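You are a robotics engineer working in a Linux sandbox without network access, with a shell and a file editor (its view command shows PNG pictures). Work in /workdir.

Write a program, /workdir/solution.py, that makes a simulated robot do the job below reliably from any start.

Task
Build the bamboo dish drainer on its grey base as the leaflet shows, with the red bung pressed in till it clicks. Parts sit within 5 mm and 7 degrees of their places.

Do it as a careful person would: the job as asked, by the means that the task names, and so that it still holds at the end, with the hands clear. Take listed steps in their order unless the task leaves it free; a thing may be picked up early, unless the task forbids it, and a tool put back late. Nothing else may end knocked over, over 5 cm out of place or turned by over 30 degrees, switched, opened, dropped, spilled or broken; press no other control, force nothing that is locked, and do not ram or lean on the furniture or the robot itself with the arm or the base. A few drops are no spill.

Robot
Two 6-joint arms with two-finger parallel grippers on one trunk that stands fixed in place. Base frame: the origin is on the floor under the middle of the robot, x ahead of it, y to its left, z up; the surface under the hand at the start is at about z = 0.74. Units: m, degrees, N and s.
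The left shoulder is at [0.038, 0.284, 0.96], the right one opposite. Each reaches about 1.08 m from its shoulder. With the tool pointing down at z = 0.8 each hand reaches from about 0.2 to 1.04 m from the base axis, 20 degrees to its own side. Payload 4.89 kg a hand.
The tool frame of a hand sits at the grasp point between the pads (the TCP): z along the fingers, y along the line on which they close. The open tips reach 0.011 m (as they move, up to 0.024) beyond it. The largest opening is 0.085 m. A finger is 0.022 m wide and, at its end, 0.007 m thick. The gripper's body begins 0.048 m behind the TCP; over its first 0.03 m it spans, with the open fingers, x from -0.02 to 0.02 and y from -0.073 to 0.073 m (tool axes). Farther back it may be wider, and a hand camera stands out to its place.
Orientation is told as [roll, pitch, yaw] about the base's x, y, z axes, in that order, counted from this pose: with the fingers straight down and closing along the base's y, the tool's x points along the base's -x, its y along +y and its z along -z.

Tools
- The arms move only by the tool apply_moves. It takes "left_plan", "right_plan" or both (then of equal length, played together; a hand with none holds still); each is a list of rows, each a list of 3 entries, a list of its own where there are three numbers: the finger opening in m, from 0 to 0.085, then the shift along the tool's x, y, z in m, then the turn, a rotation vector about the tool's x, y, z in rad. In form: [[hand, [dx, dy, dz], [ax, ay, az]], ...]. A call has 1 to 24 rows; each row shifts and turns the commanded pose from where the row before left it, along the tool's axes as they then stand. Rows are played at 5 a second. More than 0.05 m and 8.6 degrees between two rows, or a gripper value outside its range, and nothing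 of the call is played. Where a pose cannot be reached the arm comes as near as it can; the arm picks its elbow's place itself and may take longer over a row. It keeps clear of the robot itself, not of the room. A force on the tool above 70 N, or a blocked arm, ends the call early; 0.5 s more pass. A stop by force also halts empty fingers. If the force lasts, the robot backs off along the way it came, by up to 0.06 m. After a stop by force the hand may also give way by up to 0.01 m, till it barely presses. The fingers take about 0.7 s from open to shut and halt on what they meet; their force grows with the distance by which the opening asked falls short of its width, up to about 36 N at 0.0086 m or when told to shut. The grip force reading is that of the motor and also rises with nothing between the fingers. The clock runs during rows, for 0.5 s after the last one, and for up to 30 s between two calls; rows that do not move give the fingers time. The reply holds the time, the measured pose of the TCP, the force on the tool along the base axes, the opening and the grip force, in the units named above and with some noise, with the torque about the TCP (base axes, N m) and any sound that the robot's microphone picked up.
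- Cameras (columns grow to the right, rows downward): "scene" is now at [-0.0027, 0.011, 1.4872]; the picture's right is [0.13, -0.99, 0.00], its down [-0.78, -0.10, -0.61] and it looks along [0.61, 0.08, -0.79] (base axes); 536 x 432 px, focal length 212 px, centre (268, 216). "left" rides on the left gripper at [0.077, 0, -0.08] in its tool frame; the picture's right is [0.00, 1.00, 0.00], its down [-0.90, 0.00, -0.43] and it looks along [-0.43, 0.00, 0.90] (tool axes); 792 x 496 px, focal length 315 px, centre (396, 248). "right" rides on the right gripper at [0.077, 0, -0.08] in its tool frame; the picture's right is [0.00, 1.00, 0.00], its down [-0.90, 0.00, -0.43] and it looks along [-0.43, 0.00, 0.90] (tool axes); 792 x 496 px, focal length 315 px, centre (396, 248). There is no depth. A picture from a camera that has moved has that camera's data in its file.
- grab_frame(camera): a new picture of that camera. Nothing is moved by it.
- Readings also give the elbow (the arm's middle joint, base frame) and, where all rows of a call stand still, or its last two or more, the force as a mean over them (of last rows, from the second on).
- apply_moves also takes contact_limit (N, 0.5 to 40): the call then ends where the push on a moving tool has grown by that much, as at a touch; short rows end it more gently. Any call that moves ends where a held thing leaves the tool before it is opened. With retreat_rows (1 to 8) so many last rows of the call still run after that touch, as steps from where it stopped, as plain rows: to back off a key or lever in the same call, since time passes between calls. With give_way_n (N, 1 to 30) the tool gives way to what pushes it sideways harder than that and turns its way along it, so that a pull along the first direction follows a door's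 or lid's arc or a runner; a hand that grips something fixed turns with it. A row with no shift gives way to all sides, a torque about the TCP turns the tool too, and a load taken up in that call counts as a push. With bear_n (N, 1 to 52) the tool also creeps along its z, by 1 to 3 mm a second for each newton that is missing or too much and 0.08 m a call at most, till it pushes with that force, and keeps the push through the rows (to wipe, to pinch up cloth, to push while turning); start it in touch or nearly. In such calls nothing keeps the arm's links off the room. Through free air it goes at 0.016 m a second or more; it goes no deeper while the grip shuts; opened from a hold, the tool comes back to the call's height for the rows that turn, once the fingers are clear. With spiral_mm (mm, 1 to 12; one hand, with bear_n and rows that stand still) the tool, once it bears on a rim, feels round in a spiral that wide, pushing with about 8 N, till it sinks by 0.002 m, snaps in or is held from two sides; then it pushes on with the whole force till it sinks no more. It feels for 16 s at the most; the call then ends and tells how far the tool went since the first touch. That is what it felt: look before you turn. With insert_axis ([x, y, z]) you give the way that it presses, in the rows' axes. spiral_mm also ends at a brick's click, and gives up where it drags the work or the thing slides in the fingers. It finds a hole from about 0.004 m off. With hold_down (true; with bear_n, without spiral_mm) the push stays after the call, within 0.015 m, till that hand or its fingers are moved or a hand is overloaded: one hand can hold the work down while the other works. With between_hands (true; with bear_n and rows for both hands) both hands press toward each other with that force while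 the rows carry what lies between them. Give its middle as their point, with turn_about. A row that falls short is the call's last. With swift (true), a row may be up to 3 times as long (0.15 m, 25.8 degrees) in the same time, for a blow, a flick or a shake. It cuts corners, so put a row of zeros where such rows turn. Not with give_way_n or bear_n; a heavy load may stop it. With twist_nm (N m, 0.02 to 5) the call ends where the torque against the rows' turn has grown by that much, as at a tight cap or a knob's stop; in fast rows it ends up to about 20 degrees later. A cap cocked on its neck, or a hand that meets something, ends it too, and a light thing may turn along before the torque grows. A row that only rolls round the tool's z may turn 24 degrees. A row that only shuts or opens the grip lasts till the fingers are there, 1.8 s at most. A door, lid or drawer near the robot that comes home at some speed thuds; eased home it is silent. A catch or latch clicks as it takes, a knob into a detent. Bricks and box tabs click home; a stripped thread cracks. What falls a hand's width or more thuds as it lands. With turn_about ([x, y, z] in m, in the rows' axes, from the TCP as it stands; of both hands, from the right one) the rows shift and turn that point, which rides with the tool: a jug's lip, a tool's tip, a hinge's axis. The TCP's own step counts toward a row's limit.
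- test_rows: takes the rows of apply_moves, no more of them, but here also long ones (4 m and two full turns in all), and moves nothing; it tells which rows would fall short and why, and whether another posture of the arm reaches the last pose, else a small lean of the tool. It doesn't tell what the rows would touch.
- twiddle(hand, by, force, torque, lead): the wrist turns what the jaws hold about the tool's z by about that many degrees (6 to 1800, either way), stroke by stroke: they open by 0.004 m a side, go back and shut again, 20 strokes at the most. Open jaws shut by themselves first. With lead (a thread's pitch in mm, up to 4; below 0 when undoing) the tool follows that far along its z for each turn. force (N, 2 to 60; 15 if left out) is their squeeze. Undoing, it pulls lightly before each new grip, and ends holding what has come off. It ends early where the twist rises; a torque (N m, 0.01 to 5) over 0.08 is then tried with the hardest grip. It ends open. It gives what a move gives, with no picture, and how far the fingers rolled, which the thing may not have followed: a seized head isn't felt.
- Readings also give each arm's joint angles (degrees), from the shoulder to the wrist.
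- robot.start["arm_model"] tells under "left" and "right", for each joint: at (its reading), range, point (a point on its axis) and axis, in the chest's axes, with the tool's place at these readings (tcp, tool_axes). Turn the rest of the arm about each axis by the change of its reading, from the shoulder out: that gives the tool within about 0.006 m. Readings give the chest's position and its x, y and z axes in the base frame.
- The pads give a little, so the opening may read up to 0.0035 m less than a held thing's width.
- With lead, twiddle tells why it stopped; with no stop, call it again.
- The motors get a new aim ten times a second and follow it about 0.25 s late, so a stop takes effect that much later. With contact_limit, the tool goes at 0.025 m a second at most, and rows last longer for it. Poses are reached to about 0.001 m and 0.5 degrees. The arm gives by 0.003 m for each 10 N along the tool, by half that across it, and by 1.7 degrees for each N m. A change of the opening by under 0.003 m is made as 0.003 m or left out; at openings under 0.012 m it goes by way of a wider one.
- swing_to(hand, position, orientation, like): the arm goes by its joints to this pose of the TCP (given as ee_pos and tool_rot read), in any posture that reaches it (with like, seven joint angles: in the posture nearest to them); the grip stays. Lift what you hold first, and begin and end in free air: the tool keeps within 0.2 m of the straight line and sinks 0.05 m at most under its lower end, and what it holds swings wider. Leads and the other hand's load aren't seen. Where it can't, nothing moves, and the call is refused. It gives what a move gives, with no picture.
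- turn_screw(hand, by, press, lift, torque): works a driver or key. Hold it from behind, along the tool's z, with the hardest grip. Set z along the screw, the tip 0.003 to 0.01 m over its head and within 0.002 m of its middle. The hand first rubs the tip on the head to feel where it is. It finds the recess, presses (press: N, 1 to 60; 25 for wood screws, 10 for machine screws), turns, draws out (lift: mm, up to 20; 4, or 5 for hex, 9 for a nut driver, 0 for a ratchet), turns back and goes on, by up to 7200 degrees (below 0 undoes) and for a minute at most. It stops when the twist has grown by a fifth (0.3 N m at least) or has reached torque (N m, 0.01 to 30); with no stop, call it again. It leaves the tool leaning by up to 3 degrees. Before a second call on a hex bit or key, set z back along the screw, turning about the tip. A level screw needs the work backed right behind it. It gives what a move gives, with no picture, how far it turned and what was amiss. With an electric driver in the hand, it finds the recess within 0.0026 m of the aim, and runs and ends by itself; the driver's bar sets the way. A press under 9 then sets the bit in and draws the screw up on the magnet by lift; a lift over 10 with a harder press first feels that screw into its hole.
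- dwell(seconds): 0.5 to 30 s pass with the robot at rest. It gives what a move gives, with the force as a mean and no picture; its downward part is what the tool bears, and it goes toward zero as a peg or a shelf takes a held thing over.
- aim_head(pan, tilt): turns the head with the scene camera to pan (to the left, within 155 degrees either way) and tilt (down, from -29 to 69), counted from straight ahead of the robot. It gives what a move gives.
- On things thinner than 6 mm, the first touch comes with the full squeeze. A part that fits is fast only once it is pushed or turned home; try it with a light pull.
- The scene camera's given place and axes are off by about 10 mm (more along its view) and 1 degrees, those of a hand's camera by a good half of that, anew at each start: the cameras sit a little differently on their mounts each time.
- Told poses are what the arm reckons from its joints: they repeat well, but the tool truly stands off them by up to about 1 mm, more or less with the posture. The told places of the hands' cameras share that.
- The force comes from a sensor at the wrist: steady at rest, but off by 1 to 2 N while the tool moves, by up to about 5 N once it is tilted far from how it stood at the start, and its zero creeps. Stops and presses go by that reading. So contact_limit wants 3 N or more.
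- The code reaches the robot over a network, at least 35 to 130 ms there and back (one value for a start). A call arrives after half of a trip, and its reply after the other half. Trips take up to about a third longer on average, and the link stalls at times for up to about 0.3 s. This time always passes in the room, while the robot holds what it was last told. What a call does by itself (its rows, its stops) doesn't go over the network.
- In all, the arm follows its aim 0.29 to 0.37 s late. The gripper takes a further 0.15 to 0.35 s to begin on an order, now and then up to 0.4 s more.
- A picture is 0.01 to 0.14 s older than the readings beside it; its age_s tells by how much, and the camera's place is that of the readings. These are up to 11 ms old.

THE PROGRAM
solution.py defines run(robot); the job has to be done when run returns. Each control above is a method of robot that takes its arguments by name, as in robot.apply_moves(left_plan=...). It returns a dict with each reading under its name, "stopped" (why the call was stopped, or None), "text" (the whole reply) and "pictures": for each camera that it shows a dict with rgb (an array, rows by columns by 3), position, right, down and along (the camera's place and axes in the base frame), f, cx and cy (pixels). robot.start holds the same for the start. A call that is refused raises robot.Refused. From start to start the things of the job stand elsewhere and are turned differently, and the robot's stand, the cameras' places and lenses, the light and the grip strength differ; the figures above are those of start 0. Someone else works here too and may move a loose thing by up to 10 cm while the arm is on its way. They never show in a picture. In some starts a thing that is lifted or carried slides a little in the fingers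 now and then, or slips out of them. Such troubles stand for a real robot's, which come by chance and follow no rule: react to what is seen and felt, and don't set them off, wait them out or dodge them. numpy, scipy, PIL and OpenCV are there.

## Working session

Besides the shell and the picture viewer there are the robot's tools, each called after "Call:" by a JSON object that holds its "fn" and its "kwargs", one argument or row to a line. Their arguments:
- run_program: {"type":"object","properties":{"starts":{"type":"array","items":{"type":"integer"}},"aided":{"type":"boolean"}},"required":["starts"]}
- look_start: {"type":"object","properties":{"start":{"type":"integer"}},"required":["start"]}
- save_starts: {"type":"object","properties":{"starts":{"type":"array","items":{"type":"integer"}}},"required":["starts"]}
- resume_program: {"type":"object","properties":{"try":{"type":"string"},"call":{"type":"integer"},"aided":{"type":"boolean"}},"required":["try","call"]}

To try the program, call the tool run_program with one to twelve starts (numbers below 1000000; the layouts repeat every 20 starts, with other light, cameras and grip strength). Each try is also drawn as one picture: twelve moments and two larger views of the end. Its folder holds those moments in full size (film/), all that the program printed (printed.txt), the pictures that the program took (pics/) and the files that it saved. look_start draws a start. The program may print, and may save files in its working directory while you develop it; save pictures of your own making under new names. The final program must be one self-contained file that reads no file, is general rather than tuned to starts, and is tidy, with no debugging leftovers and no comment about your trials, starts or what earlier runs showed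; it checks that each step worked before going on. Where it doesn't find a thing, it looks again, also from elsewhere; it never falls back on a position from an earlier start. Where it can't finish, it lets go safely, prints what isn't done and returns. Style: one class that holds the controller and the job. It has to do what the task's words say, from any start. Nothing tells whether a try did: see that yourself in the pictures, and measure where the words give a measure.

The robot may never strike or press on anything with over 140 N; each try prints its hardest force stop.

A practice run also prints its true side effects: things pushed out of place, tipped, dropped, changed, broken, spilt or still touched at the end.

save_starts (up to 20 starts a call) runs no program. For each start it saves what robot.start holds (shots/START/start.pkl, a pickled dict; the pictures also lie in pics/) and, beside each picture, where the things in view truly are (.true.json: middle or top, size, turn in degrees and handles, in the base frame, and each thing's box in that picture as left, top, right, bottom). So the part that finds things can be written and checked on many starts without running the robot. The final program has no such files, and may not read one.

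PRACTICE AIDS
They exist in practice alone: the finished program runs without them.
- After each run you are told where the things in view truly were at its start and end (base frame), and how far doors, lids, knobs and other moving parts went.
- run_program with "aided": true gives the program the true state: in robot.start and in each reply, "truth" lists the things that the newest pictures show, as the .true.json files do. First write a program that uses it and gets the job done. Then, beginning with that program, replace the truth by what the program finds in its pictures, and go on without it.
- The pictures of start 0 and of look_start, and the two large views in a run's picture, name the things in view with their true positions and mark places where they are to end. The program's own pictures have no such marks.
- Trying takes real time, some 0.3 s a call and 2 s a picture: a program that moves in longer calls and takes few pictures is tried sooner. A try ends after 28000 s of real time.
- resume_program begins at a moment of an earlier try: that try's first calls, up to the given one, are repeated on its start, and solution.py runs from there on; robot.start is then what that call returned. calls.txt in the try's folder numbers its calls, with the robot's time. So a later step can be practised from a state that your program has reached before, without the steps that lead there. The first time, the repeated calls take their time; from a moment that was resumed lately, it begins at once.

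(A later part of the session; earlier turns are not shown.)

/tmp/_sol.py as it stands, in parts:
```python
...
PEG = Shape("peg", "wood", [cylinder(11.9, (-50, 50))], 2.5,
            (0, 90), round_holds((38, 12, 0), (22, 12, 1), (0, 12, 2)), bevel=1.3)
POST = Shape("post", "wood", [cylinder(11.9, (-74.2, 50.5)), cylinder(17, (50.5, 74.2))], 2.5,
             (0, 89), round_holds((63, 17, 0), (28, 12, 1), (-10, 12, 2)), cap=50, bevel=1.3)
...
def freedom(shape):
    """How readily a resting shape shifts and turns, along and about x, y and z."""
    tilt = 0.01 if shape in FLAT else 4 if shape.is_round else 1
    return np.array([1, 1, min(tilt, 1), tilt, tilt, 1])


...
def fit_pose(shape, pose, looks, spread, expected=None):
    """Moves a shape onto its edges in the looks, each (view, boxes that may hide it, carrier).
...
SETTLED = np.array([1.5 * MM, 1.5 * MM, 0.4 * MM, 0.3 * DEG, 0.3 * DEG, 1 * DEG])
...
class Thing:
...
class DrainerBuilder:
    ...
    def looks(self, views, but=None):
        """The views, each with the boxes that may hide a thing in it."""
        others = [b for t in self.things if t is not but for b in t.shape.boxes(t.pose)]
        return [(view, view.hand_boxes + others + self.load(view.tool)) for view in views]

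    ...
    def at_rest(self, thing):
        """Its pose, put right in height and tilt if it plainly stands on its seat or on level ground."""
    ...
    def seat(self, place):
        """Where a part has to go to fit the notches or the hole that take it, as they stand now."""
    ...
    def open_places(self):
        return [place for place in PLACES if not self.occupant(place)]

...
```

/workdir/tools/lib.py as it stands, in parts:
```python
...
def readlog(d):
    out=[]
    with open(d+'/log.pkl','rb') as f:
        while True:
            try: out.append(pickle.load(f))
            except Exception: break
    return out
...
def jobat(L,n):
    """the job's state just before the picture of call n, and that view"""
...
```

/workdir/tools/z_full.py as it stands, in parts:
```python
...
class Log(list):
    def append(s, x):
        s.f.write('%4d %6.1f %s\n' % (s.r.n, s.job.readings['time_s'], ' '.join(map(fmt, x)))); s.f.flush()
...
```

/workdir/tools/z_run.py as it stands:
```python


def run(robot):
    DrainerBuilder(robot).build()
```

View /workdir/v/b.png

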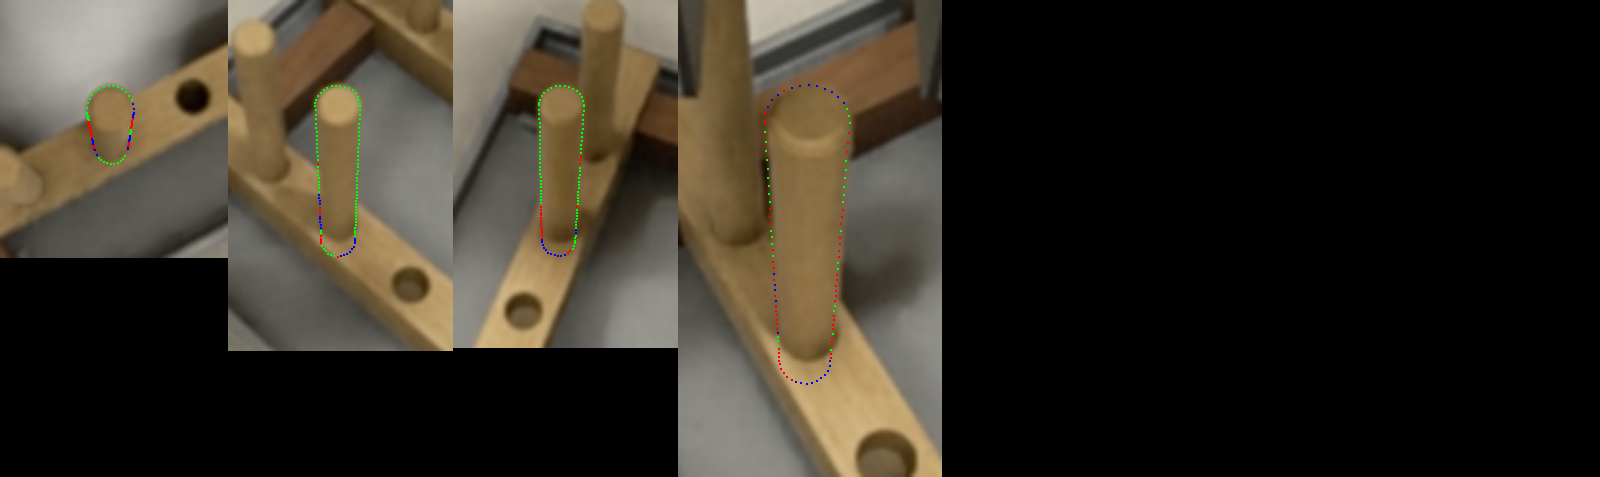

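```bash
cd /workdir && cat > tools/t_seated.py <<'E'
exec(open('/workdir/tools/lib.py').read())
R=collections.defaultdict(list); part=int(sys.argv[1])
for d in sorted(sum((glob.glob('runs/%s_*'%r) for r in sys.argv[2:]),[]))[part::2]:
    L=readlog(d); lines=[l.split() for l in open(d+'/dbg.txt')]
    prev=None
    for w in lines:
        if w[2]=='review' and w[3] in('peg','post') and prev=='press':
            n=int(w[0]); job,v=jobat(L,n); t=job.things[-1]
            fit=fit_pose(t.shape,t.pose,job.looks([v],t),SETTLED*freedom(t.shape),job.at_rest(t)); R['present',t.shape.name].append((fit.share,fit.support,d[-3:],n))
            for place in [p for p in job.open_places() if p.shape in(PEG,POST)][:1]:
                g=Thing(place.shape,job.seat(place)); fit=fit_pose(g.shape,g.pose,job.looks([v]),SETTLED*freedom(g.shape),g.pose)
                if fit.count>=40: R['absent',g.shape.name].append((fit.share,fit.support,d[-3:],n))
        prev=w[2]
for k,v in sorted(R.items()):
    a=np.array([x[:2] for x in v]); print(k,len(v),'share',np.percentile(a[:,0],[0,1,5,50,95,99,100]),'support',np.percentile(a[:,1],[0,1,5,50,95,100]))
E
export OMP_NUM_THREADS=1; (python3 tools/t_seated.py 0 019 025 031 > /tmp/s0 2>&1 &); python3 tools/t_seated.py 1 019 025 031; sleep 8; cat /tmp/s0
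```

```text
('absent', 'peg') 162 share [0.06 0.08 0.09 0.17 0.26 0.28 0.29] support [0.01 0.02 0.03 0.06 0.18 0.22]
('absent', 'post') 36 share [0.06 0.07 0.09 0.19 0.44 0.51 0.54] support [0.04 0.04 0.06 0.13 0.24 0.32]
('present', 'peg') 180 share [0.69 0.71 0.76 0.89 0.99 1.   1.  ] support [0.13 0.33 0.5  0.77 0.96 1.  ]
('present', 'post') 36 share [0.76 0.76 0.79 0.87 0.93 0.95 0.96] support [0.49 0.52 0.59 0.75 0.85 0.9 ]
('absent', 'peg') 153 share [0.07 0.08 0.08 0.17 0.25 0.29 0.3 ] support [0.01 0.02 0.02 0.05 0.15 0.24]
('absent', 'post') 34 share [0.03 0.04 0.05 0.19 0.43 0.59 0.61] support [0.01 0.01 0.02 0.12 0.26 0.4 ]
('present', 'peg') 170 share [0.53 0.59 0.75 0.89 0.98 0.99 1.  ] support [0.25 0.3  0.44 0.77 0.95 1.  ]
('present', 'post') 34 share [0.73 0.74 0.77 0.86 0.94 0.96 0.96] support [0.55 0.55 0.58 0.76 0.87 0.9 ]
```

```bash
cd /workdir && ls && ls src tools finals 2>/dev/null && wc -l src/* && cat tools/final.sh && cat src/e_job.py
```

```text
finals
pics
runs
shots
solution.py
src
start0
tools
v
finals:
26_1235.py

src:
a_core.py
b_things.py
c_hand.py
d_sight.py
e_job.py
f_plan.py
g_work.py

tools:
a_core_old.py
ba.py
ba2.py
base.py
calls.py
cams.py
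d1.py
d2.py
dbg.sh
dims.py
ed.py
ends.py
exp1.py
final.sh
good_010.py
good_011.py
gripset.py
lean.py
lib.py
m1.py
m2.py
m3.py
m4.py
meas.py
mk.sh
ov.py
ovs.py
pk2png.py
pp.py
rv.py
sheet.py
summ.py
t_arm.py
t_cal.py
t_cal2.py
t_disc.py
t_flip.py
t_flush.py
t_heights.py
t_lying.py
t_plan.py
t_rise.py
t_room.py
t_seated.py
t_survey.py
z_dev.py
z_flip.py
z_flush.py
z_full.py
z_reach.py
z_run.py
z_sab.py
z_stop.py
z_survey.py
zoom.py
  283 src/a_core.py
  100 src/b_things.py
  167 src/c_hand.py
  282 src/d_sight.py
  479 src/e_job.py
  233 src/f_plan.py
  236 src/g_work.py
 1780 total
#!/bin/bash
cd /workdir; cat src/[a-y]_*.py tools/z_run.py | grep -v DBG > solution.py; python3 -c "import ast;ast.parse(open('solution.py').read())"; wc -l solution.py; awk 'length>120{print FILENAME": "FNR}' solution.py; mkdir -p finals; cp solution.py finals/$(date +%d_%H%M).py


# ---------------------------------------------------------------- the job

LOOKOUTS = ((-0.04, 0.38), (-0.04, -0.37), (-0.03, 0), (0.04, -0.3), (-0.12, -0.45), (-0.1, 0.45))
MOST_TRIES = 16

# Moving: the rows of one call, how near counts as having reached an aim, and how much of the rest is reckoned in.
MOST_ROWS = 24
REACHED = np.repeat([3.5 * MM, 1.5 * DEG], 3)
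TRUST = np.repeat([0.3, 0.12], 3)

# Measuring: how far a thing may be off, along and about x, y and z, on the bench and in the fingers.
SETTLED = np.array([1.5 * MM, 1.5 * MM, 0.4 * MM, 0.3 * DEG, 0.3 * DEG, 1 * DEG])
NUDGED = np.array([5 * MM, 5 * MM, 1.5 * MM, 1 * DEG, 1 * DEG, 3 * DEG])
GRIPPED = np.array([1 * MM, 0.3 * MM, 1 * MM, 0.3 * DEG, 1 * DEG, 0.3 * DEG])
SWUNG = np.array([4 * MM, 0.3 * MM, 7 * MM, 0.3 * DEG, 5 * DEG, 0.3 * DEG])
SLIDES = np.arange(-7, 9) * 1.5 * MM

# Planning: the gaps between a part and the open fingers, and the way over which a part is dragged.
MARGINS = (7 * MM, 4 * MM, 2.5 * MM)
STROKE = np.linspace(0, 0.02, 5)

# Setting in: how far above and below its reckoned seat a part may come to bear, the heights to measure
# from, the offsets to try, and how likely a try at one offset finds a hole at another.
HOME, LEEWAY = 2.2 * MM, 7 * MM
HOVERS = (0.022, 0.045, 0.014, 0.03, 0.022, 0.045, 0.014, 0.03)
OFFSETS = np.mgrid[-3:3:25j, -3:3:25j, 0:1].reshape(3, -1).T * MM
CATCH = np.exp(-np.square(OFFSETS - OFFSETS[:, None]).sum(2) / (0.9 * MM) ** 2)
DBG = []


class Mishap(Exception):
    """A step did not work; the text tells what was noticed."""


class NoWay(Mishap):
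    """The hand can't get to its aim, and hasn't set out."""


class Thing:
    def __init__(self, shape, pose):
        self.shape, self.pose = shape, pose

    @property
    def centre(self):
        return self.pose[:3, 3]

    def points(self, spacing=0.005):
        return carry_points(self.pose, self.shape.skin(spacing))

    def bears(self, points):
        """Whether it is a flat thing that lies under the points."""
        return self.shape in FLAT and (abs(carry_points(invert(self.pose), points)) < self.shape.high)[..., :2].all(-1)


class DrainerBuilder:
    """Moves one hand at a time, and keeps track of where everything on the bench is.

    The pose of the held thing is in the tool's frame. leads are spots where something was amiss.
    setbacks counts the tries that the present step has had; with them views and grips are varied,
    and the tool poses in shunned, which a hand has failed to get to, are avoided.
    """

    def __init__(self, robot):
        self.robot, self.readings = robot, robot.start
        self.troubles = (Mishap, robot.Refused, ValueError, cv2.error)
        self.corrections = dict.fromkeys(HANDS, np.eye(4))
        self.aims = {hand: self.tool(hand) for hand in HANDS}
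        self.openings = dict.fromkeys(HANDS, FULL_OPEN)
        self.told = {hand: invert(self.tool(hand)) @ camera_pose(robot.start["pictures"][hand]) for hand in HANDS}
        self.mounts = {hand: mount.copy() for hand, mount in self.told.items()}
        self.hand, self.parked = "left", set()
        self.tray, self.bench, self.things, self.held = None, None, [], None
        self.leads, self.setbacks, self.shunned = [], 0, collections.defaultdict(list)

    # ------------------------------------------------------------ moving

    def tool(self, hand=None):
        """The measured pose of a hand."""
        hand = hand or self.hand
        rot = Rotation.from_euler("xyz", self.readings[hand + "_tool_rot"], degrees=True).as_matrix()
        return self.corrections[hand] @ make_pose(rot @ TOOL_DOWN, self.readings[hand + "_ee_pos"])

    @property
    def aim(self):
        return self.aims[self.hand]

    @property
    def gap(self):
        return self.readings[self.hand + "_finger_gap"]

    @property
    def force(self):
        return np.array(self.readings[self.hand + "_force"])

    @property
    def clicked(self):
        return "snap" in str(self.readings.get("heard"))

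    def rows(self, path):
        """The robot's argument for taking the working hand along the poses of a path."""
        steps = [invert(before) @ after for before, after in zip(path, path[1:])]
        opening = float(self.openings[self.hand])
        return {self.hand + "_plan": [[opening, s[:3, 3].tolist(), turn_vector(s[:3, :3]).tolist()] for s in steps]}

    def move(self, poses, rest=0, step=0.045, **options):
        """Takes the tool through the poses in straight lines; returns why it didn't get there, if so.

        Rows count from the commanded pose, which is reckoned along and drawn gently to the readings.
        """
        path = [self.aim]
        for pose in poses:
            start, offset = path[-1], pose_offset(pose, path[-1])
            count = int(max(np.linalg.norm(offset[:3]) / step, np.linalg.norm(offset[3:]) / 0.14)) + 1
            path += [nudged(start, offset * share) for share in np.arange(1, count + 1) / count]
        path += [path[-1]] * rest
        self.parked.discard(self.hand)
        for first in range(0, len(path) - 1, MOST_ROWS):
            self.readings = self.robot.apply_moves(**self.rows(path[first:first + MOST_ROWS + 1]), **options)
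            if self.readings["stopped"]:
                break
        stopped, tool, aim = self.readings["stopped"], self.tool(), path[-1]
        if stopped:
            way = unit(aim[:3, 3] - path[-2][:3, 3])
            aim = shifted(aim, way * (way @ (tool - aim)[:3, 3]))
        error = pose_offset(tool, aim)
        reached = (abs(error) < REACHED).all()
        pressing = "contact_limit" in options and not stopped
        self.aims[self.hand] = nudged(aim, TRUST * error) if reached else aim if pressing else tool
        DBG.append(("err", error)) if not reached and not pressing else 0
        if self.held and self.gap < self.held.grip.width - 0.005:
            name, self.held = self.held.shape.name, None
            self.leads.append(tool[:3, 3])
            raise Mishap(f"the {name} has left the fingers")
        leaning = next((reading for reading in self.readings if "leant on" in reading), None)
        if leaning and options.get("contact_limit"):
            raise Mishap(leaning)
        return stopped or leaning or (None if reached else "the arm has fallen short of its aim")

    def glide(self, poses, **options):
        """A move that nothing should stop."""
        stopped = self.move(poses, **options)
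        if stopped:
            self.leads.append(self.tool()[:3, 3])
            self.shunned[self.hand].append(poses[-1])
            raise Mishap(stopped)

    def set_opening(self, opening):
        self.openings[self.hand] = min(opening, FULL_OPEN)
        self.move([], rest=1)

    def obstacles(self, hand, but=None):
        """Points on all that a hand must keep off."""
        points = np.vstack([carry_points(self.bench, FENCE), parked_arm(OTHER[hand]),
                            *(thing.points() for thing in self.things if thing is not but)])
        return points[points[:, 2] > self.tray.centre[2] + 2 * MM]

    def level(self, points):
        """The height of the bench, or of what lies flat on it, under each point."""
        return self.bench[2, 3] + sum(FLAT[t.shape] * t.bears(points) for t in self.things if t.shape in FLAT)

    def arm_room(self, balls, points=None):
        """How far the arm is from the wall, the bench and the points."""
        _, aside, height = np.moveaxis(balls - self.bench[:3, 3], -1, 0)
        room = np.minimum(ARM_LIMIT - aside, height - BALL_RADII).min(-1)
        if points is None:
            return room
        high = points[points[:, 2] > balls[:, 2].min() - 0.1]
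        return np.min(np.linalg.norm(high - balls[:, None], axis=2) - BALL_RADII[:, None], initial=room)

    def hand_room(self, tool, hull, points):
        """How far the hand is from the points and from what is under it."""
        corners = carry_points(tool, hull.corners)
        return min(hull.room(tool, points), (corners[:, 2] - self.level(corners)).min())

    def room(self, hand, tool, hull, points):
        return min(self.hand_room(tool, hull, points), self.arm_room(arm_posture(hand, tool).balls, points))

    def hull(self, opening):
        """The hand on its way to an opening, with what it holds."""
        boxes = hand_boxes(self.gap) + hand_boxes(max(opening, self.gap))
        return Hull(boxes + self.load(np.eye(4)))

    def load(self, tool):
        """Boxes around the held thing."""
        return self.held.shape.boxes(tool @ self.held.pose) if self.held else []

    def route(self, target):
        """The lowest way across from above the hand to above the target that leaves room, or the roomiest."""
        hull, points = self.hull(self.openings[self.hand]), self.obstacles(self.hand)
        across, options = sweep(self.hand, self.aim, target), []
        for tool in across[1:-1]:
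            tool[1, 3] += 1.3 * min(self.arm_room(arm_posture(self.hand, tool).balls) - 0.01, 0)
        for height in np.arange(across[:, 2, 3].min(), self.bench[2, 3] + 0.42, 0.015):
            across[:, 2, 3] = np.maximum(across[:, 2, 3], height)
            postures = arm_posture(self.hand, across)
            room = min(self.hand_room(tool, hull, points) for tool in across)
            if room > 2 * MM and (postures.span < 0.812).all():
                arm = min(self.arm_room(balls, points) for balls in postures.balls)
                options.append((room + min(arm - 0.006, 0) / 2 - height / 50, across.copy()))
                if room > 0.9 * AMPLE_ROOM and arm > 0.006:
                    break
        if not options:
            raise NoWay("there is no free way for the hand")
        return max(options, key=lambda option: option[0])[1]

    def way_to(self, target):
        """The poses up, across and down to the target."""
        across = self.route(target)
        up = [across[0]] * 2 if across[0][2, 3] > self.aim[2, 3] + MM else []
        down = [across[-1], target] if across[-1][2, 3] > target[2, 3] + MM else []
        return [*up, *across[1:], *down]

    def travel(self, target):
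        """Goes to the target and comes to rest, if the robot says that the arm can go that way."""
        way = self.way_to(target)
        some = way[::-1][::len(way) // MOST_ROWS + 1][::-1]
        if "fall short" in self.robot.test_rows(**self.rows([self.aim, *some]))["text"]:
            self.shunned[self.hand].append(target)
            raise NoWay("the arm can't go that way")
        self.glide(way, rest=2)

    def park(self):
        """Takes the hand to its parking place; straight up and back while nothing is known of the bench."""
        if self.hand not in self.parked:
            target = make_pose(TOOL_DOWN, PARKED[self.hand])
            self.glide(self.way_to(target) if self.things else sweep(self.hand, self.aim, target), rest=2)
            self.parked.add(self.hand)

    def use(self, hand):
        """Makes this the working hand, with the other one out of its way."""
        self.hand = OTHER[hand]
        self.park()
        self.hand = hand

    def hands_for(self, point):
        """Both hands, the one on that side of the tray first."""
        return HANDS if point[1] > self.tray.centre[1] + 0.1 else HANDS[::-1]

    # ------------------------------------------------------------ looking

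    def look(self):
        """A picture by the working hand, which is at rest in free air."""
        picture = self.robot.grab_frame(camera=self.hand)["pictures"][self.hand]
        tool = self.corrections[self.hand] @ camera_pose(picture) @ invert(self.told[self.hand])
        return View(picture, self.mounts[self.hand], tool, self.gap)

    def look_around(self, middle, distance, openings=(FULL_OPEN,) * 3):
        """Pictures of a point from up to three sides."""
        mount, points, views = self.mounts[self.hand], self.obstacles(self.hand), []
        sight = mount[:3, :3] @ unit(np.array([0, -0.19, 1]))
        bearing = arm_posture(self.hand, make_pose(TOOL_DOWN, middle)).bearing
        bearing += min(self.setbacks, 2) * RANDOM.uniform(-15, 15) * DEG
        for side, opening in zip((-1, 0, 1), (0, 0, 0) if self.held else openings):
            for swing, slant in ((70, 20), (55, 30), (40, 40), (70, 5), (35, 20), (35, 0)):
                rot = turn((bearing + side * swing * DEG) * EZ) @ TOOL_DOWN
                rot = rot @ turn((np.arctan2(-sight[0], sight[2]) - slant * DEG) * EY)
                tool = make_pose(rot, middle - rot @ (distance * sight + mount[:3, 3]))
                room = self.room(self.hand, tool, self.hull(opening), points)
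                if arm_posture(self.hand, tool).possible and room > 0.018:
                    self.openings[self.hand] = opening
                    with contextlib.suppress(NoWay):
                        self.travel(tool)
                        views.append(self.look())
                        break
        return views

    def looks(self, views, but=None):
        """The views, each with the boxes that may hide a thing in it."""
        others = [b for t in self.things if t is not but for b in t.shape.boxes(t.pose)]
        return [(view, view.hand_boxes + others + self.load(view.tool)) for view in views]

    def patch(self, middle, radius):
        """A grid of points around middle, on the bench or on what lies flat on it."""
        grid = np.mgrid[AREA_X[0]:AREA_X[1] + 0.03:0.005, AREA_Y[0]:AREA_Y[1]:0.005, 0:1].reshape(3, -1).T
        grid = carry_points(self.bench, grid)
        grid = grid[np.linalg.norm((grid - middle)[:, :2], axis=1) < radius]
        grid[:, 2] = self.level(grid)
        return grid

    def find_tray(self):
        """Finds the tray roughly with the head's camera, turning the head if need be."""
        region = np.mgrid[0.3:0.95:0.01, -0.4:0.5:0.01, 0:1].reshape(3, -1).T + BENCH_HEIGHT * EZ
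        ahead = make_pose(pos=(0.6, 0, BENCH_HEIGHT))
        self.things = []
        for hand in HANDS:
            self.use(hand)
        for pan in (None, 0, 15, -15):
            if pan is not None:
                self.readings = self.robot.aim_head(pan=pan, tilt=50)
            picture = self.robot.grab_frame(camera="scene")["pictures"]["scene"]
            view = View(picture, camera_pose(picture))
            votes = view.masked(view.colours(ahead[:3, 3], ahead)["grey"], [])
            for pose, score in guess_poses(TRAY, [(view, votes)], region, 2):
                if score > 0.8:
                    self.bench = make_pose(turn(wrap(2 * heading(pose)) / 2 * EZ), (*pose[:2, 3], BENCH_HEIGHT))
                    self.tray = Thing(TRAY, self.bench)
                    self.things = [self.tray]
                    return
        raise Mishap("the base is nowhere to be seen")

    def seek_tray(self, views, looks):
        """The best fit of the tray in the looks, either way round, from its last pose or where the views show grey."""
        ballots = [(view, view.masked(view.colours(self.tray.centre, self.bench)["grey"], [])) for view in views]
        region = self.patch(self.tray.centre, 0.15) * (1, 1, 0) + self.bench[2, 3] * EZ
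        starts = [self.tray.pose] + [pose for pose, _ in guess_poses(TRAY, ballots, region, 2)]
        spread = np.array([0.01, 0.01, MM, 0.001, 0.001, 0.03])
        fits = [seek_pose(TRAY, start @ twin, looks, spread, 6000) for start in starts for twin in TRAY.twins]
        DBG.append(("seek", [int(100 * fit.share) for fit in fits]))
        return max(fits, key=lambda fit: fit.share)

    def calibrate_camera(self, hand):
        """Finds how a camera sits on its hand; returns the tray's pose as that arm reckons it."""
        self.use(hand)
        mount = self.mounts[hand] = self.told[hand].copy()
        views = self.look_around(self.tray.centre, 0.29, (FULL_OPEN, 0.05, 0.025))
        if len(views) < 2:
            raise Mishap("the hand can't look at the base from two sides")
        pads = seek_pose(PadShape(views[0].gap), np.eye(4), [(views[0], (), views[0].tool)],
                         np.repeat([8 * MM, 0.3 * DEG], 3), 20000)
        mount[:] = invert(pads.pose) @ mount
        looks = self.looks(views, self.tray)
        pose = calibrate(views, self.seek_tray(views, looks[1:2]).pose)
        DBG.append(("cal", hand, pose, *(fit_pose(TRAY, pose, [look], SETTLED).share for look in looks)))
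        if min(fit_pose(TRAY, pose, [look], SETTLED).share for look in looks) < 0.65 - 0.05 * self.setbacks:
            raise Mishap("the pictures of the base don't agree")
        return pose

    def calibrate_arms(self):
        """Calibrates both cameras, and corrects the left arm's reckoning to agree with the right one's."""
        self.bench = self.tray.pose = self.calibrate_camera("right")
        pose = self.calibrate_camera("left")
        if (abs(pose_offset(pose, self.bench)) > 2 * REACHED).any():
            raise Mishap("the two hands don't see the base in the same place")
        for poses in (self.corrections, self.aims):
            poses["left"] = self.bench @ invert(pose) @ poses["left"]

    def at_rest(self, thing):
        """Its pose, put right in height and tilt if it plainly stands on its seat or on level ground."""
        pose, shape = thing.pose, thing.shape
        up = np.sign(pose[2, 2]) * pose[:3, 2]
        if shape in FLAT or angle_between(up, EZ) > 3 * DEG:
            return pose
        if self.tray.bears(thing.centre):
            height = self.tray.centre[2] + next(place for place in PLACES if place.shape is shape).pose[2, 3]
        else:
            height = self.level(thing.centre) - shape.low[2]
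        if abs(height - pose[2, 3]) > 3.5 * MM:
            return pose
        return make_pose(turn_between(up, EZ) @ pose[:3, :3], (*pose[:2, 3], height))

    def is_fast(self, thing):
        """Whether it is a seated part that can't have come loose: the bung, or one that others hold down."""
        if thing not in map(self.occupant, PLACES):
            return False
        raised = invert(shifted(thing.pose, 5 * MM * EZ))
        return thing.shape is BUNG or any(thing.shape.contains(carry_points(raised, rider.points()), -MM).any()
                                          for rider in self.things if rider is not thing)

    def review(self, views, things):
        """Measures the things anew. Where one isn't found that is a lead, and a loose one is forgotten."""
        for thing in filter(lambda thing: thing in self.things, things):
            shape, looks, loose = thing.shape, self.looks(views, thing), not self.is_fast(thing)
            fit = fit_pose(shape, thing.pose, looks, SETTLED * freedom(shape), self.at_rest(thing))
            if fit.count < 40:
                continue
            if loose and shape not in FLAT and (fit.share < 0.65 or fit.support < 0.3):
                wider = seek_pose(shape, thing.pose, looks, NUDGED * freedom(shape))
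                fit = wider if wider.share > fit.share + 0.12 and wider.strain < 9 else fit
            DBG.append(("review", shape.name, fit.share, fit.support, fit.count, pose_offset(fit.pose, thing.pose)))
            if convincing(shape, fit):
                self.relocate(thing, fit.pose)
            elif thing is not self.tray or fit.count >= 150 and fit.share < 0.3:
                self.leads.append(thing.centre)
                if loose and thing is not self.tray:
                    self.things = [other for other in self.things if other not in self.riders(thing)]

    def things_near(self, point, radius):
        return [t for t in self.things if np.linalg.norm((t.points() - point)[:, :2], axis=1).min() < radius]

    def riders(self, thing):
        """A thing with all that it bears."""
        return [t for t in self.things if t is thing or thing.bears(t.centre) and t.shape not in FLAT]

    def relocate(self, thing, pose):
        """Gives a thing a new pose; what is on the tray goes with the tray."""
        change = pose @ invert(thing.pose)
        for rider in self.riders(thing) if thing is self.tray else [thing]:
            rider.pose = change @ rider.pose

    def missing(self, shape):
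        return STOCK[shape] - sum(thing.shape is shape for thing in self.things + [self.held] if thing)

    def survey(self, middle, distance=0.45):
        """Looks the bench over around middle, and adds what it finds there to the known things."""
        middle = np.r_[middle[:2], self.tray.centre[2]]
        self.use(self.hand if self.held else self.hands_for(middle)[0])
        views = self.look_around(middle, distance)
        if not views:
            raise NoWay("the hand finds no place to look from")
        colours = [view.colours(middle, self.bench) for view in views]
        self.follow_tray(views)
        self.review(views, self.things_near(middle, 0.45 * distance))
        self.discover_seated(views)
        for shapes in ((RACK, MAT), (RAIL, FOOT), (POST, PEG), (CUP, BUNG)):
            misses = 0
            while misses < 2:
                misses += not self.discover(shapes, views, colours, middle, 0.65 * distance)

    def follow_tray(self, views):
        """Finds the tray anew if the views don't show it where it was."""
        fit = fit_pose(TRAY, self.tray.pose, self.looks(views, self.tray), SETTLED * freedom(TRAY))
        if fit.count >= 300 and fit.share < 0.5:
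            found = self.seek_tray(views, [(view, view.hand_boxes) for view in views])
            DBG.append(("follow", fit.share, found.share, found.count, pose_offset(found.pose, self.tray.pose)))
            if found.share > max(0.4, fit.share + 0.1):
                self.relocate(self.tray, TRAY.aligned(found.pose, self.tray.pose))

    def discover_seated(self, views):
        """Adds the unknown parts that the views show to sit in their places, the upper ones first."""
        for place in reversed(self.open_places()):
            if self.missing(place.shape):
                fit = fit_pose(place.shape, self.tray.pose @ place.pose, self.looks(views), SETTLED)
                if fit.proof > 35 and convincing(place.shape, fit) and self.is_possible(Thing(place.shape, fit.pose)):
                    self.things.append(Thing(place.shape, fit.pose))
                    DBG.append(("seated", place.name, fit.share, fit.support, fit.count))

    def discover(self, shapes, views, colours, middle, radius):
        """Adds the things of these shapes that the views show and that aren't known yet; tells whether any."""
        known = [b for t in self.things if t.shape not in FLAT for b in t.shape.boxes(t.pose)]
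        looks, fits, count, wanted = self.looks(views), [], len(self.things), sum(map(self.missing, shapes))
        region = self.patch(middle, radius)
        for shape in filter(self.missing, shapes):
            ballots = [(view, view.masked(votes[shape.colour], known + self.load(view.tool)))
                       for view, votes in zip(views, colours)]
            for pose, _ in guess_poses(MAT if shape is RACK else shape, ballots, region, wanted + 3):
                for half_turn in range(1 if shape is PEG or shape.is_round and abs(pose[2, 2]) > 0.95 else 2):
                    start = make_pose(turn(half_turn * np.pi * EZ) @ pose[:3, :3], pose[:3, 3])
                    fits.append((shape, seek_pose(shape, start, looks, NUDGED * freedom(shape), 1000)))
        for shape, fit in sorted(fits, key=lambda f: f[1].strain - f[1].proof):
            if self.missing(shape) and fit.share > 0.45 and self.is_possible(Thing(shape, fit.pose)):
                looks, spread = self.looks(views), NUDGED * freedom(shape) * (1, 1, 2, 2, 2, 1)
                for _ in range(2 if shape is RAIL else 1):
                    rivals = [seek_pose(shape, fit.pose @ move, looks, spread, 6000) for move in look_alikes(shape)]
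                    fit = max(fit, *rivals, key=lambda f: f.proof)
                if fit.proof > 35 and self.is_possible(Thing(shape, fit.pose)):
                    self.things.append(Thing(shape, self.at_rest(Thing(shape, fit.pose))))
                    DBG.append((shape.name, fit.share, fit.count, fit.pose))
        return len(self.things) > count

    def is_possible(self, thing):
        """Whether a thing could be there: not in the bench or in another thing, nor a stick that stands on air.

        The last tells pegs from posts, whose wood ends at another height.
        """
        points = thing.points()
        lowest = points[:, 2].min()
        standing = thing.shape in (PEG, POST) and abs(thing.pose[2, 2]) > 0.97 and not self.tray.bears(thing.centre)
        afloat = abs(lowest - self.level(thing.centre)) > 5 * MM * (1 + self.setbacks)
        if standing and afloat and not self.missing(RACK):
            return False
        return lowest > self.bench[2, 3] - 3.5 * MM and all(
            other.shape.contains(carry_points(invert(other.pose), points), 1.5 * MM).mean() < 0.25
            for other in self.things if (other.shape in FLAT) == (thing.shape in FLAT))

    def find_everything(self):
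        """Surveys where something was amiss, and then the whole bench, till nothing is missing.

        A hand that holds something only surveys the tray.
        """
        leads, self.leads = [self.tray.centre] if self.held else self.leads[-3:], []
        for k, lead in enumerate(leads):
            if all(np.linalg.norm((lead - later)[:2]) > 0.15 for later in leads[k + 1:]):
                self.attempt(self.survey, lead, 0.36)
        for x, y in LOOKOUTS:
            if not self.held and any(self.missing(shape) for shape in STOCK):
                self.attempt(self.survey, carry_points(self.bench, (x, y, 0)))
        self.leads = []
```

```bash
cd /workdir && cat src/a_core.py src/b_things.py
```

```text
"""Builds the bamboo dish drainer: bung, feet, rails, pegs, posts and cup, in the leaflet's order.

The hand cameras are calibrated on the tray and on their own fingers. Parts are found by colour and
fitted edge by edge to models. Each is gripped where the hand has room, measured again in the fingers,
set in by touch and looked at once it is let go. After a mishap the bench is surveyed and planned anew.
Shapes are given in mm; all else is in m and rad. Poses are 4 x 4 matrices.
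"""
import collections
import contextlib
import copy
import functools
import itertools
from types import SimpleNamespace

import cv2
import numpy as np
from scipy.linalg import eigvalsh
from scipy.spatial import cKDTree
from scipy.spatial.transform import Rotation

MM = 1e-3
DEG = np.pi / 180
EX, EY, EZ = np.eye(3)
CORNERS = np.array(list(itertools.product((-1.0, 1.0), repeat=3)))
HANDS = ("left", "right")
OTHER = dict(zip(HANDS, HANDS[::-1]))
TOOL_DOWN = np.diag([-1.0, 1.0, -1.0])
COMPASS = Rotation.from_rotvec(np.outer(np.arange(0, 360, 15) * DEG, EZ)).as_matrix()
PARKED = {"left": (0.36, 0.33, 1.10), "right": (0.36, -0.40, 1.10)}
FULL_OPEN = 0.085
BENCH_HEIGHT = 0.74
AMPLE_ROOM = 0.02
RANDOM = np.random.default_rng(0)


# ---------------------------------------------------------------- geometry

def unit(v):
    return v / (np.linalg.norm(v, axis=-1, keepdims=True) + 1e-12)


def dot(a, b):
    return np.einsum("...i,...i", a, b)


def turn(vector):
    return Rotation.from_rotvec(vector).as_matrix()


def turn_vector(rot):
    return Rotation.from_matrix(rot).as_rotvec()


def turn_between(a, b):
    """The least turn that takes the unit vector a to b."""
    axis = np.cross(a, b)
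    sine = np.linalg.norm(axis)
    if sine < 1e-9:
        axis = np.cross(a, EX if abs(a[0]) < 0.9 else EY)
    return turn(unit(axis) * np.arctan2(sine, a @ b))


def angle_between(a, b):
    return np.arccos(np.clip(dot(a, b), -1, 1))


def wrap(angle):
    return (angle + np.pi) % (2 * np.pi) - np.pi


def make_pose(rot=np.eye(3), pos=(0, 0, 0)):
    """One pose, or a stack of them from stacked turns and positions."""
    pose = np.zeros(np.broadcast_shapes(np.shape(rot)[:-2], np.shape(pos)[:-1]) + (4, 4))
    pose[..., :3, :3], pose[..., :3, 3], pose[..., 3, 3] = rot, pos, 1
    return pose


invert = np.linalg.inv


def carry_points(pose, points):
    offset = pose[:3, 3] if pose.ndim == 2 else pose[:, None, :3, 3]
    return np.asarray(points) @ pose[..., :3, :3].swapaxes(-1, -2) + offset


def shifted(pose, offset):
    return make_pose(pose[..., :3, :3], pose[..., :3, 3] + offset)


def nudged(pose, offset):
    """The pose, shifted and turned in place along and about the outer axes."""
    return make_pose(turn(offset[..., 3:]) @ pose[:3, :3], pose[:3, 3] + offset[..., :3])


def twist_pose(twist):
    return make_pose(turn(twist[3:]), twist[:3])


def pose_offset(pose, origin):
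    return np.r_[pose[:3, 3] - origin[:3, 3], turn_vector(pose[:3, :3] @ origin[:3, :3].T)]


def heading(pose):
    return np.arctan2(pose[1, 0], pose[0, 0])


def midpoints(half, spacing):
    count = max(1, round(2 * half / spacing))
    return ((np.arange(count) + 0.5) / count * 2 - 1) * half


def box(x, y, z, adds=True):
    """A box over the ranges x, y and z, added to a shape or cut from it."""
    low, high = np.array([x, y, z], float).T * MM
    return SimpleNamespace(adds=adds, is_round=False, centre=(low + high) / 2, half=abs(high - low) / 2)


def cylinder(diameter, z, at=(0, 0), adds=True, top=None):
    """An upright cylinder over the range z, or a cone that narrows to the diameter top."""
    r = diameter / 2
    solid = box((at[0] - r, at[0] + r), (at[1] - r, at[1] + r), z, adds)
    slope = (diameter - (top or diameter)) / 2 / (z[1] - z[0])
    solid.is_round, solid.radius = True, lambda height: r * MM - slope * (height + solid.half[2])
    return solid


class Shape:
    """A solid of boxes and cylinders, with the points of its edges and of its skin."""

    def __init__(self, name, colour, solids, spacing, rolls=(0,), holds=(), cap=np.inf, bevel=0):
        """It can rest tipped over by each of rolls (degrees), the first being upright.

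        Each of holds is a roll and a yaw that face the hand, the point to grip, the width there and a cost.
        Above the height cap it is white. Its ridges are cut back by bevel.
        """
        self.name, self.colour, self.solids, self.spacing, self.holds = name, colour, solids, spacing * MM, holds
        self.cap, self.bevel = cap * MM, bevel * MM
        self.is_round = solids[0].is_round
        self.tipping_axis = EY if self.is_round else EX
        self.rests = [turn(roll * DEG * self.tipping_axis) for roll in rolls]
        self.twins = make_pose(COMPASS if self.is_round else COMPASS[::12])
        if len(solids) == 1 and self.is_round:
            self.twins = np.vstack([self.twins, self.twins @ make_pose(turn(np.pi * EX))])
        self.bounds = [(solid.centre, solid.half) for solid in solids if solid.adds]
        self.low = np.min([centre - half for centre, half in self.bounds], 0)
        self.high = np.max([centre + half for centre, half in self.bounds], 0)
        self.edges = self._find_edges()
        self._skins = {}

    def contains(self, points, grow=0.0):
        inside = np.zeros(points.shape[:-1], bool)
        for solid in self.solids:
            x, y, z = np.moveaxis(points - solid.centre, -1, 0)
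            more = grow if solid.adds else -grow
            if solid.is_round:
                within = x ** 2 + y ** 2 < (solid.radius(z) + more) ** 2
            else:
                within = (abs(x) < solid.half[0] + more) & (abs(y) < solid.half[1] + more)
            within &= abs(z) < solid.half[2] + more
            inside = inside | within if solid.adds else inside & ~within
        return inside

    def _find_edges(self):
        """Edge points, the ways into the two faces that meet there, and whether it is a ridge."""
        found = []
        for solid in self.solids:
            centre, half = solid.centre, solid.half
            if solid.is_round:
                angles = midpoints(np.pi, min(self.spacing / half[0], 0.2))
                radial = np.outer(np.cos(angles), EX) + np.outer(np.sin(angles), EY)
                for z in (-half[2], half[2]):
                    found.append((centre + radial * solid.radius(z) + z * EZ, radial, EZ, not solid.adds))
                continue
            for k, s, t in itertools.product(range(3), (-1, 1), (-1, 1)):
                along, a, b = np.roll(np.eye(3), -k, axis=0)
                steps = midpoints(half[k], self.spacing)
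                found.append((centre + (s * a + t * b) * half + np.outer(steps, along), a, b, False))
        points = np.vstack([f[0] for f in found])
        a, b = (np.vstack([np.broadcast_to(f[k], f[0].shape) for f in found]) for k in (1, 2))
        bore = np.concatenate([np.full(len(f[0]), f[3]) for f in found])
        signs = np.array([(1, 1), (1, -1), (-1, 1), (-1, -1)])
        filled = np.stack([self.contains(points + 0.1 * MM * (s * a + t * b)) for s, t in signs], 1)
        ridge = filled.sum(1) == 1
        keep = ridge | ((filled.sum(1) == 3) & ~(bore & (self.colour == "wood")))
        odd = signs[np.where(ridge, filled.argmax(1), filled.argmin(1))]
        return points[keep], (a * odd[:, :1])[keep], (b * odd[:, 1:])[keep], ridge[keep], bore[keep]

    def skin(self, spacing):
        """Points all over the surface."""
        if spacing not in self._skins:
            found = []
            for solid in self.solids:
                grids = [np.linspace(-h, h, int(2 * h / spacing) + 2) for h in solid.half]
                for k in (2,) if solid.is_round else range(3):
                    axes = [g[[0, -1]] if i == k else g for i, g in enumerate(grids)]
                    found.append(solid.centre + np.stack(np.meshgrid(*axes), -1).reshape(-1, 3))
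                if solid.is_round:
                    angle, z = np.meshgrid(midpoints(np.pi, min(spacing / solid.half[0], 0.8)), grids[2])
                    wall = np.stack([np.cos(angle) * solid.radius(z), np.sin(angle) * solid.radius(z), z], -1)
                    found.append(solid.centre + wall.reshape(-1, 3))
            points = np.vstack(found)
            around = self.contains(points[:, None] + 1e-5 * CORNERS)
            self._skins[spacing] = points[around.any(1) & ~around.all(1)]
        return self._skins[spacing]

    def boxes(self, pose):
        return [(pose @ make_pose(pos=centre), half) for centre, half in self.bounds]

    def aligned(self, target, pose):
        """The target pose, turned within the shape's symmetry to be as like the other pose as can be."""
        twins = target @ self.twins
        nearest = twins[np.einsum("nij,ij->n", twins[:, :3, :3], pose[:3, :3]).argmax()]
        if not self.is_round:
            return nearest
        return make_pose(turn_between(pose[:3, 2], nearest[:3, 2]) @ pose[:3, :3], nearest[:3, 3])

    def on_ground(self, rot):
        """Its pose when it is turned so and touches level ground at height zero."""
        return make_pose(rot, -(self.skin(0.002) @ rot[2]).min() * EZ)

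    def probes(self, rest):
        """Points inside it and just beside it when it rests so."""
        points = self.skin(0.004) @ rest.T
        low, high = points.min(0), points.max(0)
        margin = 0.008 + 0.04 * (high - low).min(where=(True, True, False), initial=1)
        cloud = RANDOM.uniform(low - margin * (EX + EY), high + margin * (EX + EY), (6000, 3)) @ rest
        near = [np.any([(abs(cloud - centre) < half + grow).all(1) for centre, half in self.bounds], 0)
                for grow in (-MM, 0.4 * margin, margin)]
        white = cloud[:, 2] > self.cap
        return cloud[near[0] & ~white][:60], cloud[near[2] & (white | ~near[1])][:80]

    def outline(self, eye, up):
        """The edges seen from eye: points, directions, the side with more of a cue, and that cue.

        The cue is 0 for none, 1 for brightness and 2 for a warm colour. Level faces are taken to
        be brighter than upright ones. The grey tray's outer wall mirrors the bench, so only its top counts.
        """
        points, a, b, ridge, bore = self.edges
        sight = unit(eye - points)
        outward = np.where(ridge, -1.0, 1.0)[:, None]
        normal_a, normal_b = outward * b, outward * a
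        sees_a, sees_b = dot(normal_a, sight) > 0.02, dot(normal_b, sight) > 0.02
        crease = (dot(normal_a, sight) > 0.15) & (dot(normal_b, sight) > 0.15) & (self.bevel == 0)
        contour = ridge & (sees_a != sees_b)
        lit_a, lit_b = normal_a @ up, normal_b @ up
        inward = np.where(sees_a[:, None], a, b)
        side = np.where(crease[:, None], np.where((lit_a > lit_b)[:, None], a, b), inward)
        cue = np.where(crease, abs(lit_a - lit_b) > 0.5, 0)
        if self.colour in ("red", "wood"):
            cue = np.where(contour, np.where(bore, 1, 2), cue * (self.colour == "wood"))
        elif self.colour == "grey":
            upright = np.where(sees_a, lit_a, lit_b) < 0.5
            side = np.where((contour & upright)[:, None], -side, side)
            contour &= upright | (bore & (dot(a, sight) > 0))
            outer = (abs(points) > self.high - MM)[:, :2].any(1)
            crease = np.where(outer, points[:, 2] > self.high[2] - 0.1 * MM, crease)
            contour &= ~outer
            side = np.where(outer[:, None], -(a + b) * (1, 1, 0), side)
            cue = np.where(outer, 2, np.where(contour, 1, cue))
        else:
            cue = 0 * cue
        keep = crease | contour
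        sheer = contour & (abs(dot(a, sight)) > abs(dot(b, sight)))
        points = points + self.bevel * np.where(sheer[:, None], a, b) * (points[:, 2:] < self.cap)
        found = [(points[keep], np.cross(a, b)[keep], side[keep], cue[keep])]
        for solid in self.solids:
            x, y, z = eye - solid.centre
            if not (solid.adds and solid.is_round) or np.hypot(x, y) < 1.5 * abs(solid.radius(z)):
                continue
            heights = midpoints(solid.half[2], self.spacing)[:, None]
            for sign in (-1, 1):
                angle = np.arctan2(y, x) + sign * np.arccos(solid.radius(z) / np.hypot(x, y))
                radial = np.array([np.cos(angle), np.sin(angle), 0])
                line = solid.centre + radial * solid.radius(heights) + heights * EZ
                line = line[self.contains(line - 0.1 * MM * radial) & ~self.contains(line + 0.1 * MM * radial)]
                ones = np.ones((len(line), 1))
                cue = {"grey": 1, "steel": 0}.get(self.colour, 2)
                found.append((line, ones * EZ, ones * radial * (1 if cue == 1 else -1), np.full(len(line), cue)))
        points, along, side, cue = (np.concatenate(column) for column in zip(*found))
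        steps = 0.8 * MM * 1.35 ** np.arange(17)
        rays = points[:, None] + unit(eye - points)[:, None] * steps[:, None]
        seen = ~self.contains(rays, -0.1 * MM - self.bevel).any(1) & (points[:, 2] < self.cap + 8 * MM)
        return points[seen], along[seen], side[seen], np.where(points[:, 2] < self.cap, cue, 0)[seen]


# ---------------------------------------------------------------- the things on the bench

FOOT_YS, RAIL_XS, RAIL_Y = (140, -70), (42, -42), 35
HOLES = (80, 48, 16, -16, -48, -80)
RING, SOCKET = (29.8, -130.7), (-49.9, -132.8)


def bar_holds(width, height, offsets):
    """Grips just under each long face of a bar, at these distances from its middle."""
    faces = ((0, (0, height / 2 - 4), width), (180, (0, 4 - height / 2), width),
             (90, (4 - width / 2, 0), height), (-90, (width / 2 - 4, 0), height))
    return [(roll, 0, (x, *point), across, abs(x) / 25) for roll, point, across in faces for x in offsets]


def round_holds(*spots):
    """Grips across the axis of a round shape, each at a height, with the width there and a cost."""
    return [(0, 0, (0, 0, z), width, cost) for z, width, cost in spots]


TRAY = Shape("base", "grey", [
    box((-89.7, 89.7), (-174.6, 174.6), (0, 15.5)), box((-85, 85), (-170, 170), (6, 15.5), False),
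    *(box((s * 59.2, s * 76.7), (y + t * 10, y + t * 13.2), (6, 14))
      for y in FOOT_YS for s in (-1, 1) for t in (-1, 1)),
    cylinder(63.6, (6, 15.4), RING), cylinder(57.6, (6, 15.4), RING, False),
    cylinder(25.4, (6, 14.5), SOCKET), cylinder(18.5, (6, 14.5), SOCKET, False)], 2.5)
MAT = Shape("mat", "green", [box((-137, 137), (-114.5, 114.5), (0, 7.5))], 4)
RACK = Shape("rack", "green", [
    box((-137, 137), (-114.5, 114.5), (0, 7.5)),
    *(box((x - 13, x + 13), (-94.5, 94.5), (7.5, 23.5)) for x in (10, 58, 106))], 4)
BUNG = Shape("bung", "red", [
    cylinder(16.2, (-8, -7), top=17.6), cylinder(17.6, (-7, 0)), cylinder(25.7, (0, 3.2)),
    cylinder(13.4, (3.2, 16.9)), cylinder(13.4, (16.9, 18.2), top=11.1)], 1.2,
    (0, 65, 113, 180), round_holds((10.5, 13.6, 0), (1.5, 25.7, 3)))
FOOT = Shape("foot", "wood", [
    box((-83.7, 83.7), (-8.9, 8.9), (-12, 12)),
    *(box((x - 10.5, x + 10.5), (-8.9, 8.9), (2, 12), False) for x in RAIL_XS)], 2,
    (0, 90, 180), bar_holds(18, 24, (0, -18, 18)) + [(0, 90, (0, y, 8.5), 63, 3) for y in (-5, 0, 5)])
RAIL = Shape("rail", "wood", [
    box((-124.6, 124.6), (-10, 10), (-13, 13)),
    *(box((y - RAIL_Y - 9.5, y - RAIL_Y + 9.5), (-10, 10), (-13, -4), False) for y in FOOT_YS),
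    *(cylinder(12.8, (-3, 13), (x, 0), False) for x in HOLES)], 2,
    (0, 90, 180), bar_holds(20, 26, (0, -32, 32, -75, 75)))
PEG = Shape("peg", "wood", [cylinder(11.9, (-50, 50))], 2.5,
            (0, 90), round_holds((38, 12, 0), (22, 12, 1), (0, 12, 2)), bevel=1.3)
POST = Shape("post", "wood", [cylinder(11.9, (-74.2, 50.5)), cylinder(17, (50.5, 74.2))], 2.5,
             (0, 89), round_holds((63, 17, 0), (28, 12, 1), (-10, 12, 2)), cap=50, bevel=1.3)
CUP = Shape("cup", "steel", [cylinder(55.5, (-47.5, 47.5)), cylinder(53.5, (-45.5, 47.5), adds=False)], 2.5,
            (0, 90), round_holds((36, 55.5, 0), (10, 55.5, 1), (-36, 55.5, 3)))
STOCK = {TRAY: 1, RACK: 1, MAT: 1, RAIL: 2, FOOT: 2, POST: 2, PEG: 10, CUP: 1, BUNG: 1}
FLAT = {TRAY: 6 * MM, RACK: 8.8 * MM, MAT: 8 * MM}
JOINTS = {RAIL: (FOOT, np.outer(RAIL_XS, EX) * MM), PEG: (RAIL, np.outer(HOLES, EX) * MM)}
JOINTS[POST] = JOINTS[PEG]


def freedom(shape):
    """How readily a resting shape shifts and turns, along and about x, y and z."""
    tilt = 0.01 if shape in FLAT else 4 if shape.is_round else 1
    return np.array([1, 1, min(tilt, 1), tilt, tilt, 1])


def slacks(shape, standing):
    """The tilts (degrees) and heights (mm) at which a shape may be let go and still settles, standing or lying."""
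    if standing and shape in (PEG, POST):
        return [(0, 0)]
    if shape.is_round:
        steep = [(24, 1.5)] if standing else []
    else:
        steep = [(30, 0)] if standing else [(30, 0), (42, 0), (42, 3)]
    askew = [(12, 0), (12, 4)] + steep
    return [(0, 0), (0, 4)] + askew + [(-tilt, drop) for tilt, drop in askew]


def make_place(name, shape, pos, depth, yaw=0):
    """Where a part belongs in the tray's frame, and how deep it sinks in there."""
    return SimpleNamespace(name=name, shape=shape, depth=depth * MM,
                           pose=make_pose(turn(yaw * DEG * EZ), np.multiply(pos, MM)))


SIDES = tuple(zip(("far", "near"), RAIL_XS))
PLACES = [
    make_place("bung", BUNG, (*SOCKET, 14.5), 8),
    *(make_place(f"foot {k + 1}", FOOT, (0, y, 18), 9.5) for k, y in enumerate(FOOT_YS)),
    *(make_place(f"{side} rail", RAIL, (x, RAIL_Y, 23), 11, 90) for side, x in SIDES),
    *(make_place(f"{side} peg {k + 1}", PEG, (x, RAIL_Y + y, 70), 16)
      for side, x in SIDES for k, y in enumerate(HOLES[:-1])),
    *(make_place(f"{side} post", POST, (x, RAIL_Y + HOLES[-1], 94.2), 16) for side, x in SIDES),
    make_place("cup", CUP, (*RING, 53.5), 9.5)]
ACROSS_FEET = make_pose(turn(90 * DEG * EZ), np.array([0, RAIL_Y - 11, 30]) * MM)

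# The work keeps to this stretch of the bench (tray's frame). The fence stands for the leaflet behind it,
# the wall on its left and the filter unit on the next bench.
AREA_X, AREA_Y = (-0.235, 0.17), (-0.6, 0.6)
ARM_LIMIT = 0.549
FENCE = np.vstack([
    [(0.17 + 0.3 * z, y, z) for y in np.arange(-0.32, 0.3, 0.01) for z in np.arange(0, 0.29, 0.01)],
    [(x, 0.615, z) for x in np.arange(-0.3, 0.4, 0.015) for z in np.arange(0, 0.5, 0.015)],
    [(x + 0.15 * z, y - min(0.15 * z, 0.035), z) for z in np.arange(0, 0.52, 0.015) for d in np.arange(0, 0.2, 0.015)
     for x, y in ((0.07 + d, -0.65), (0.07, -0.65 - d))]])
```

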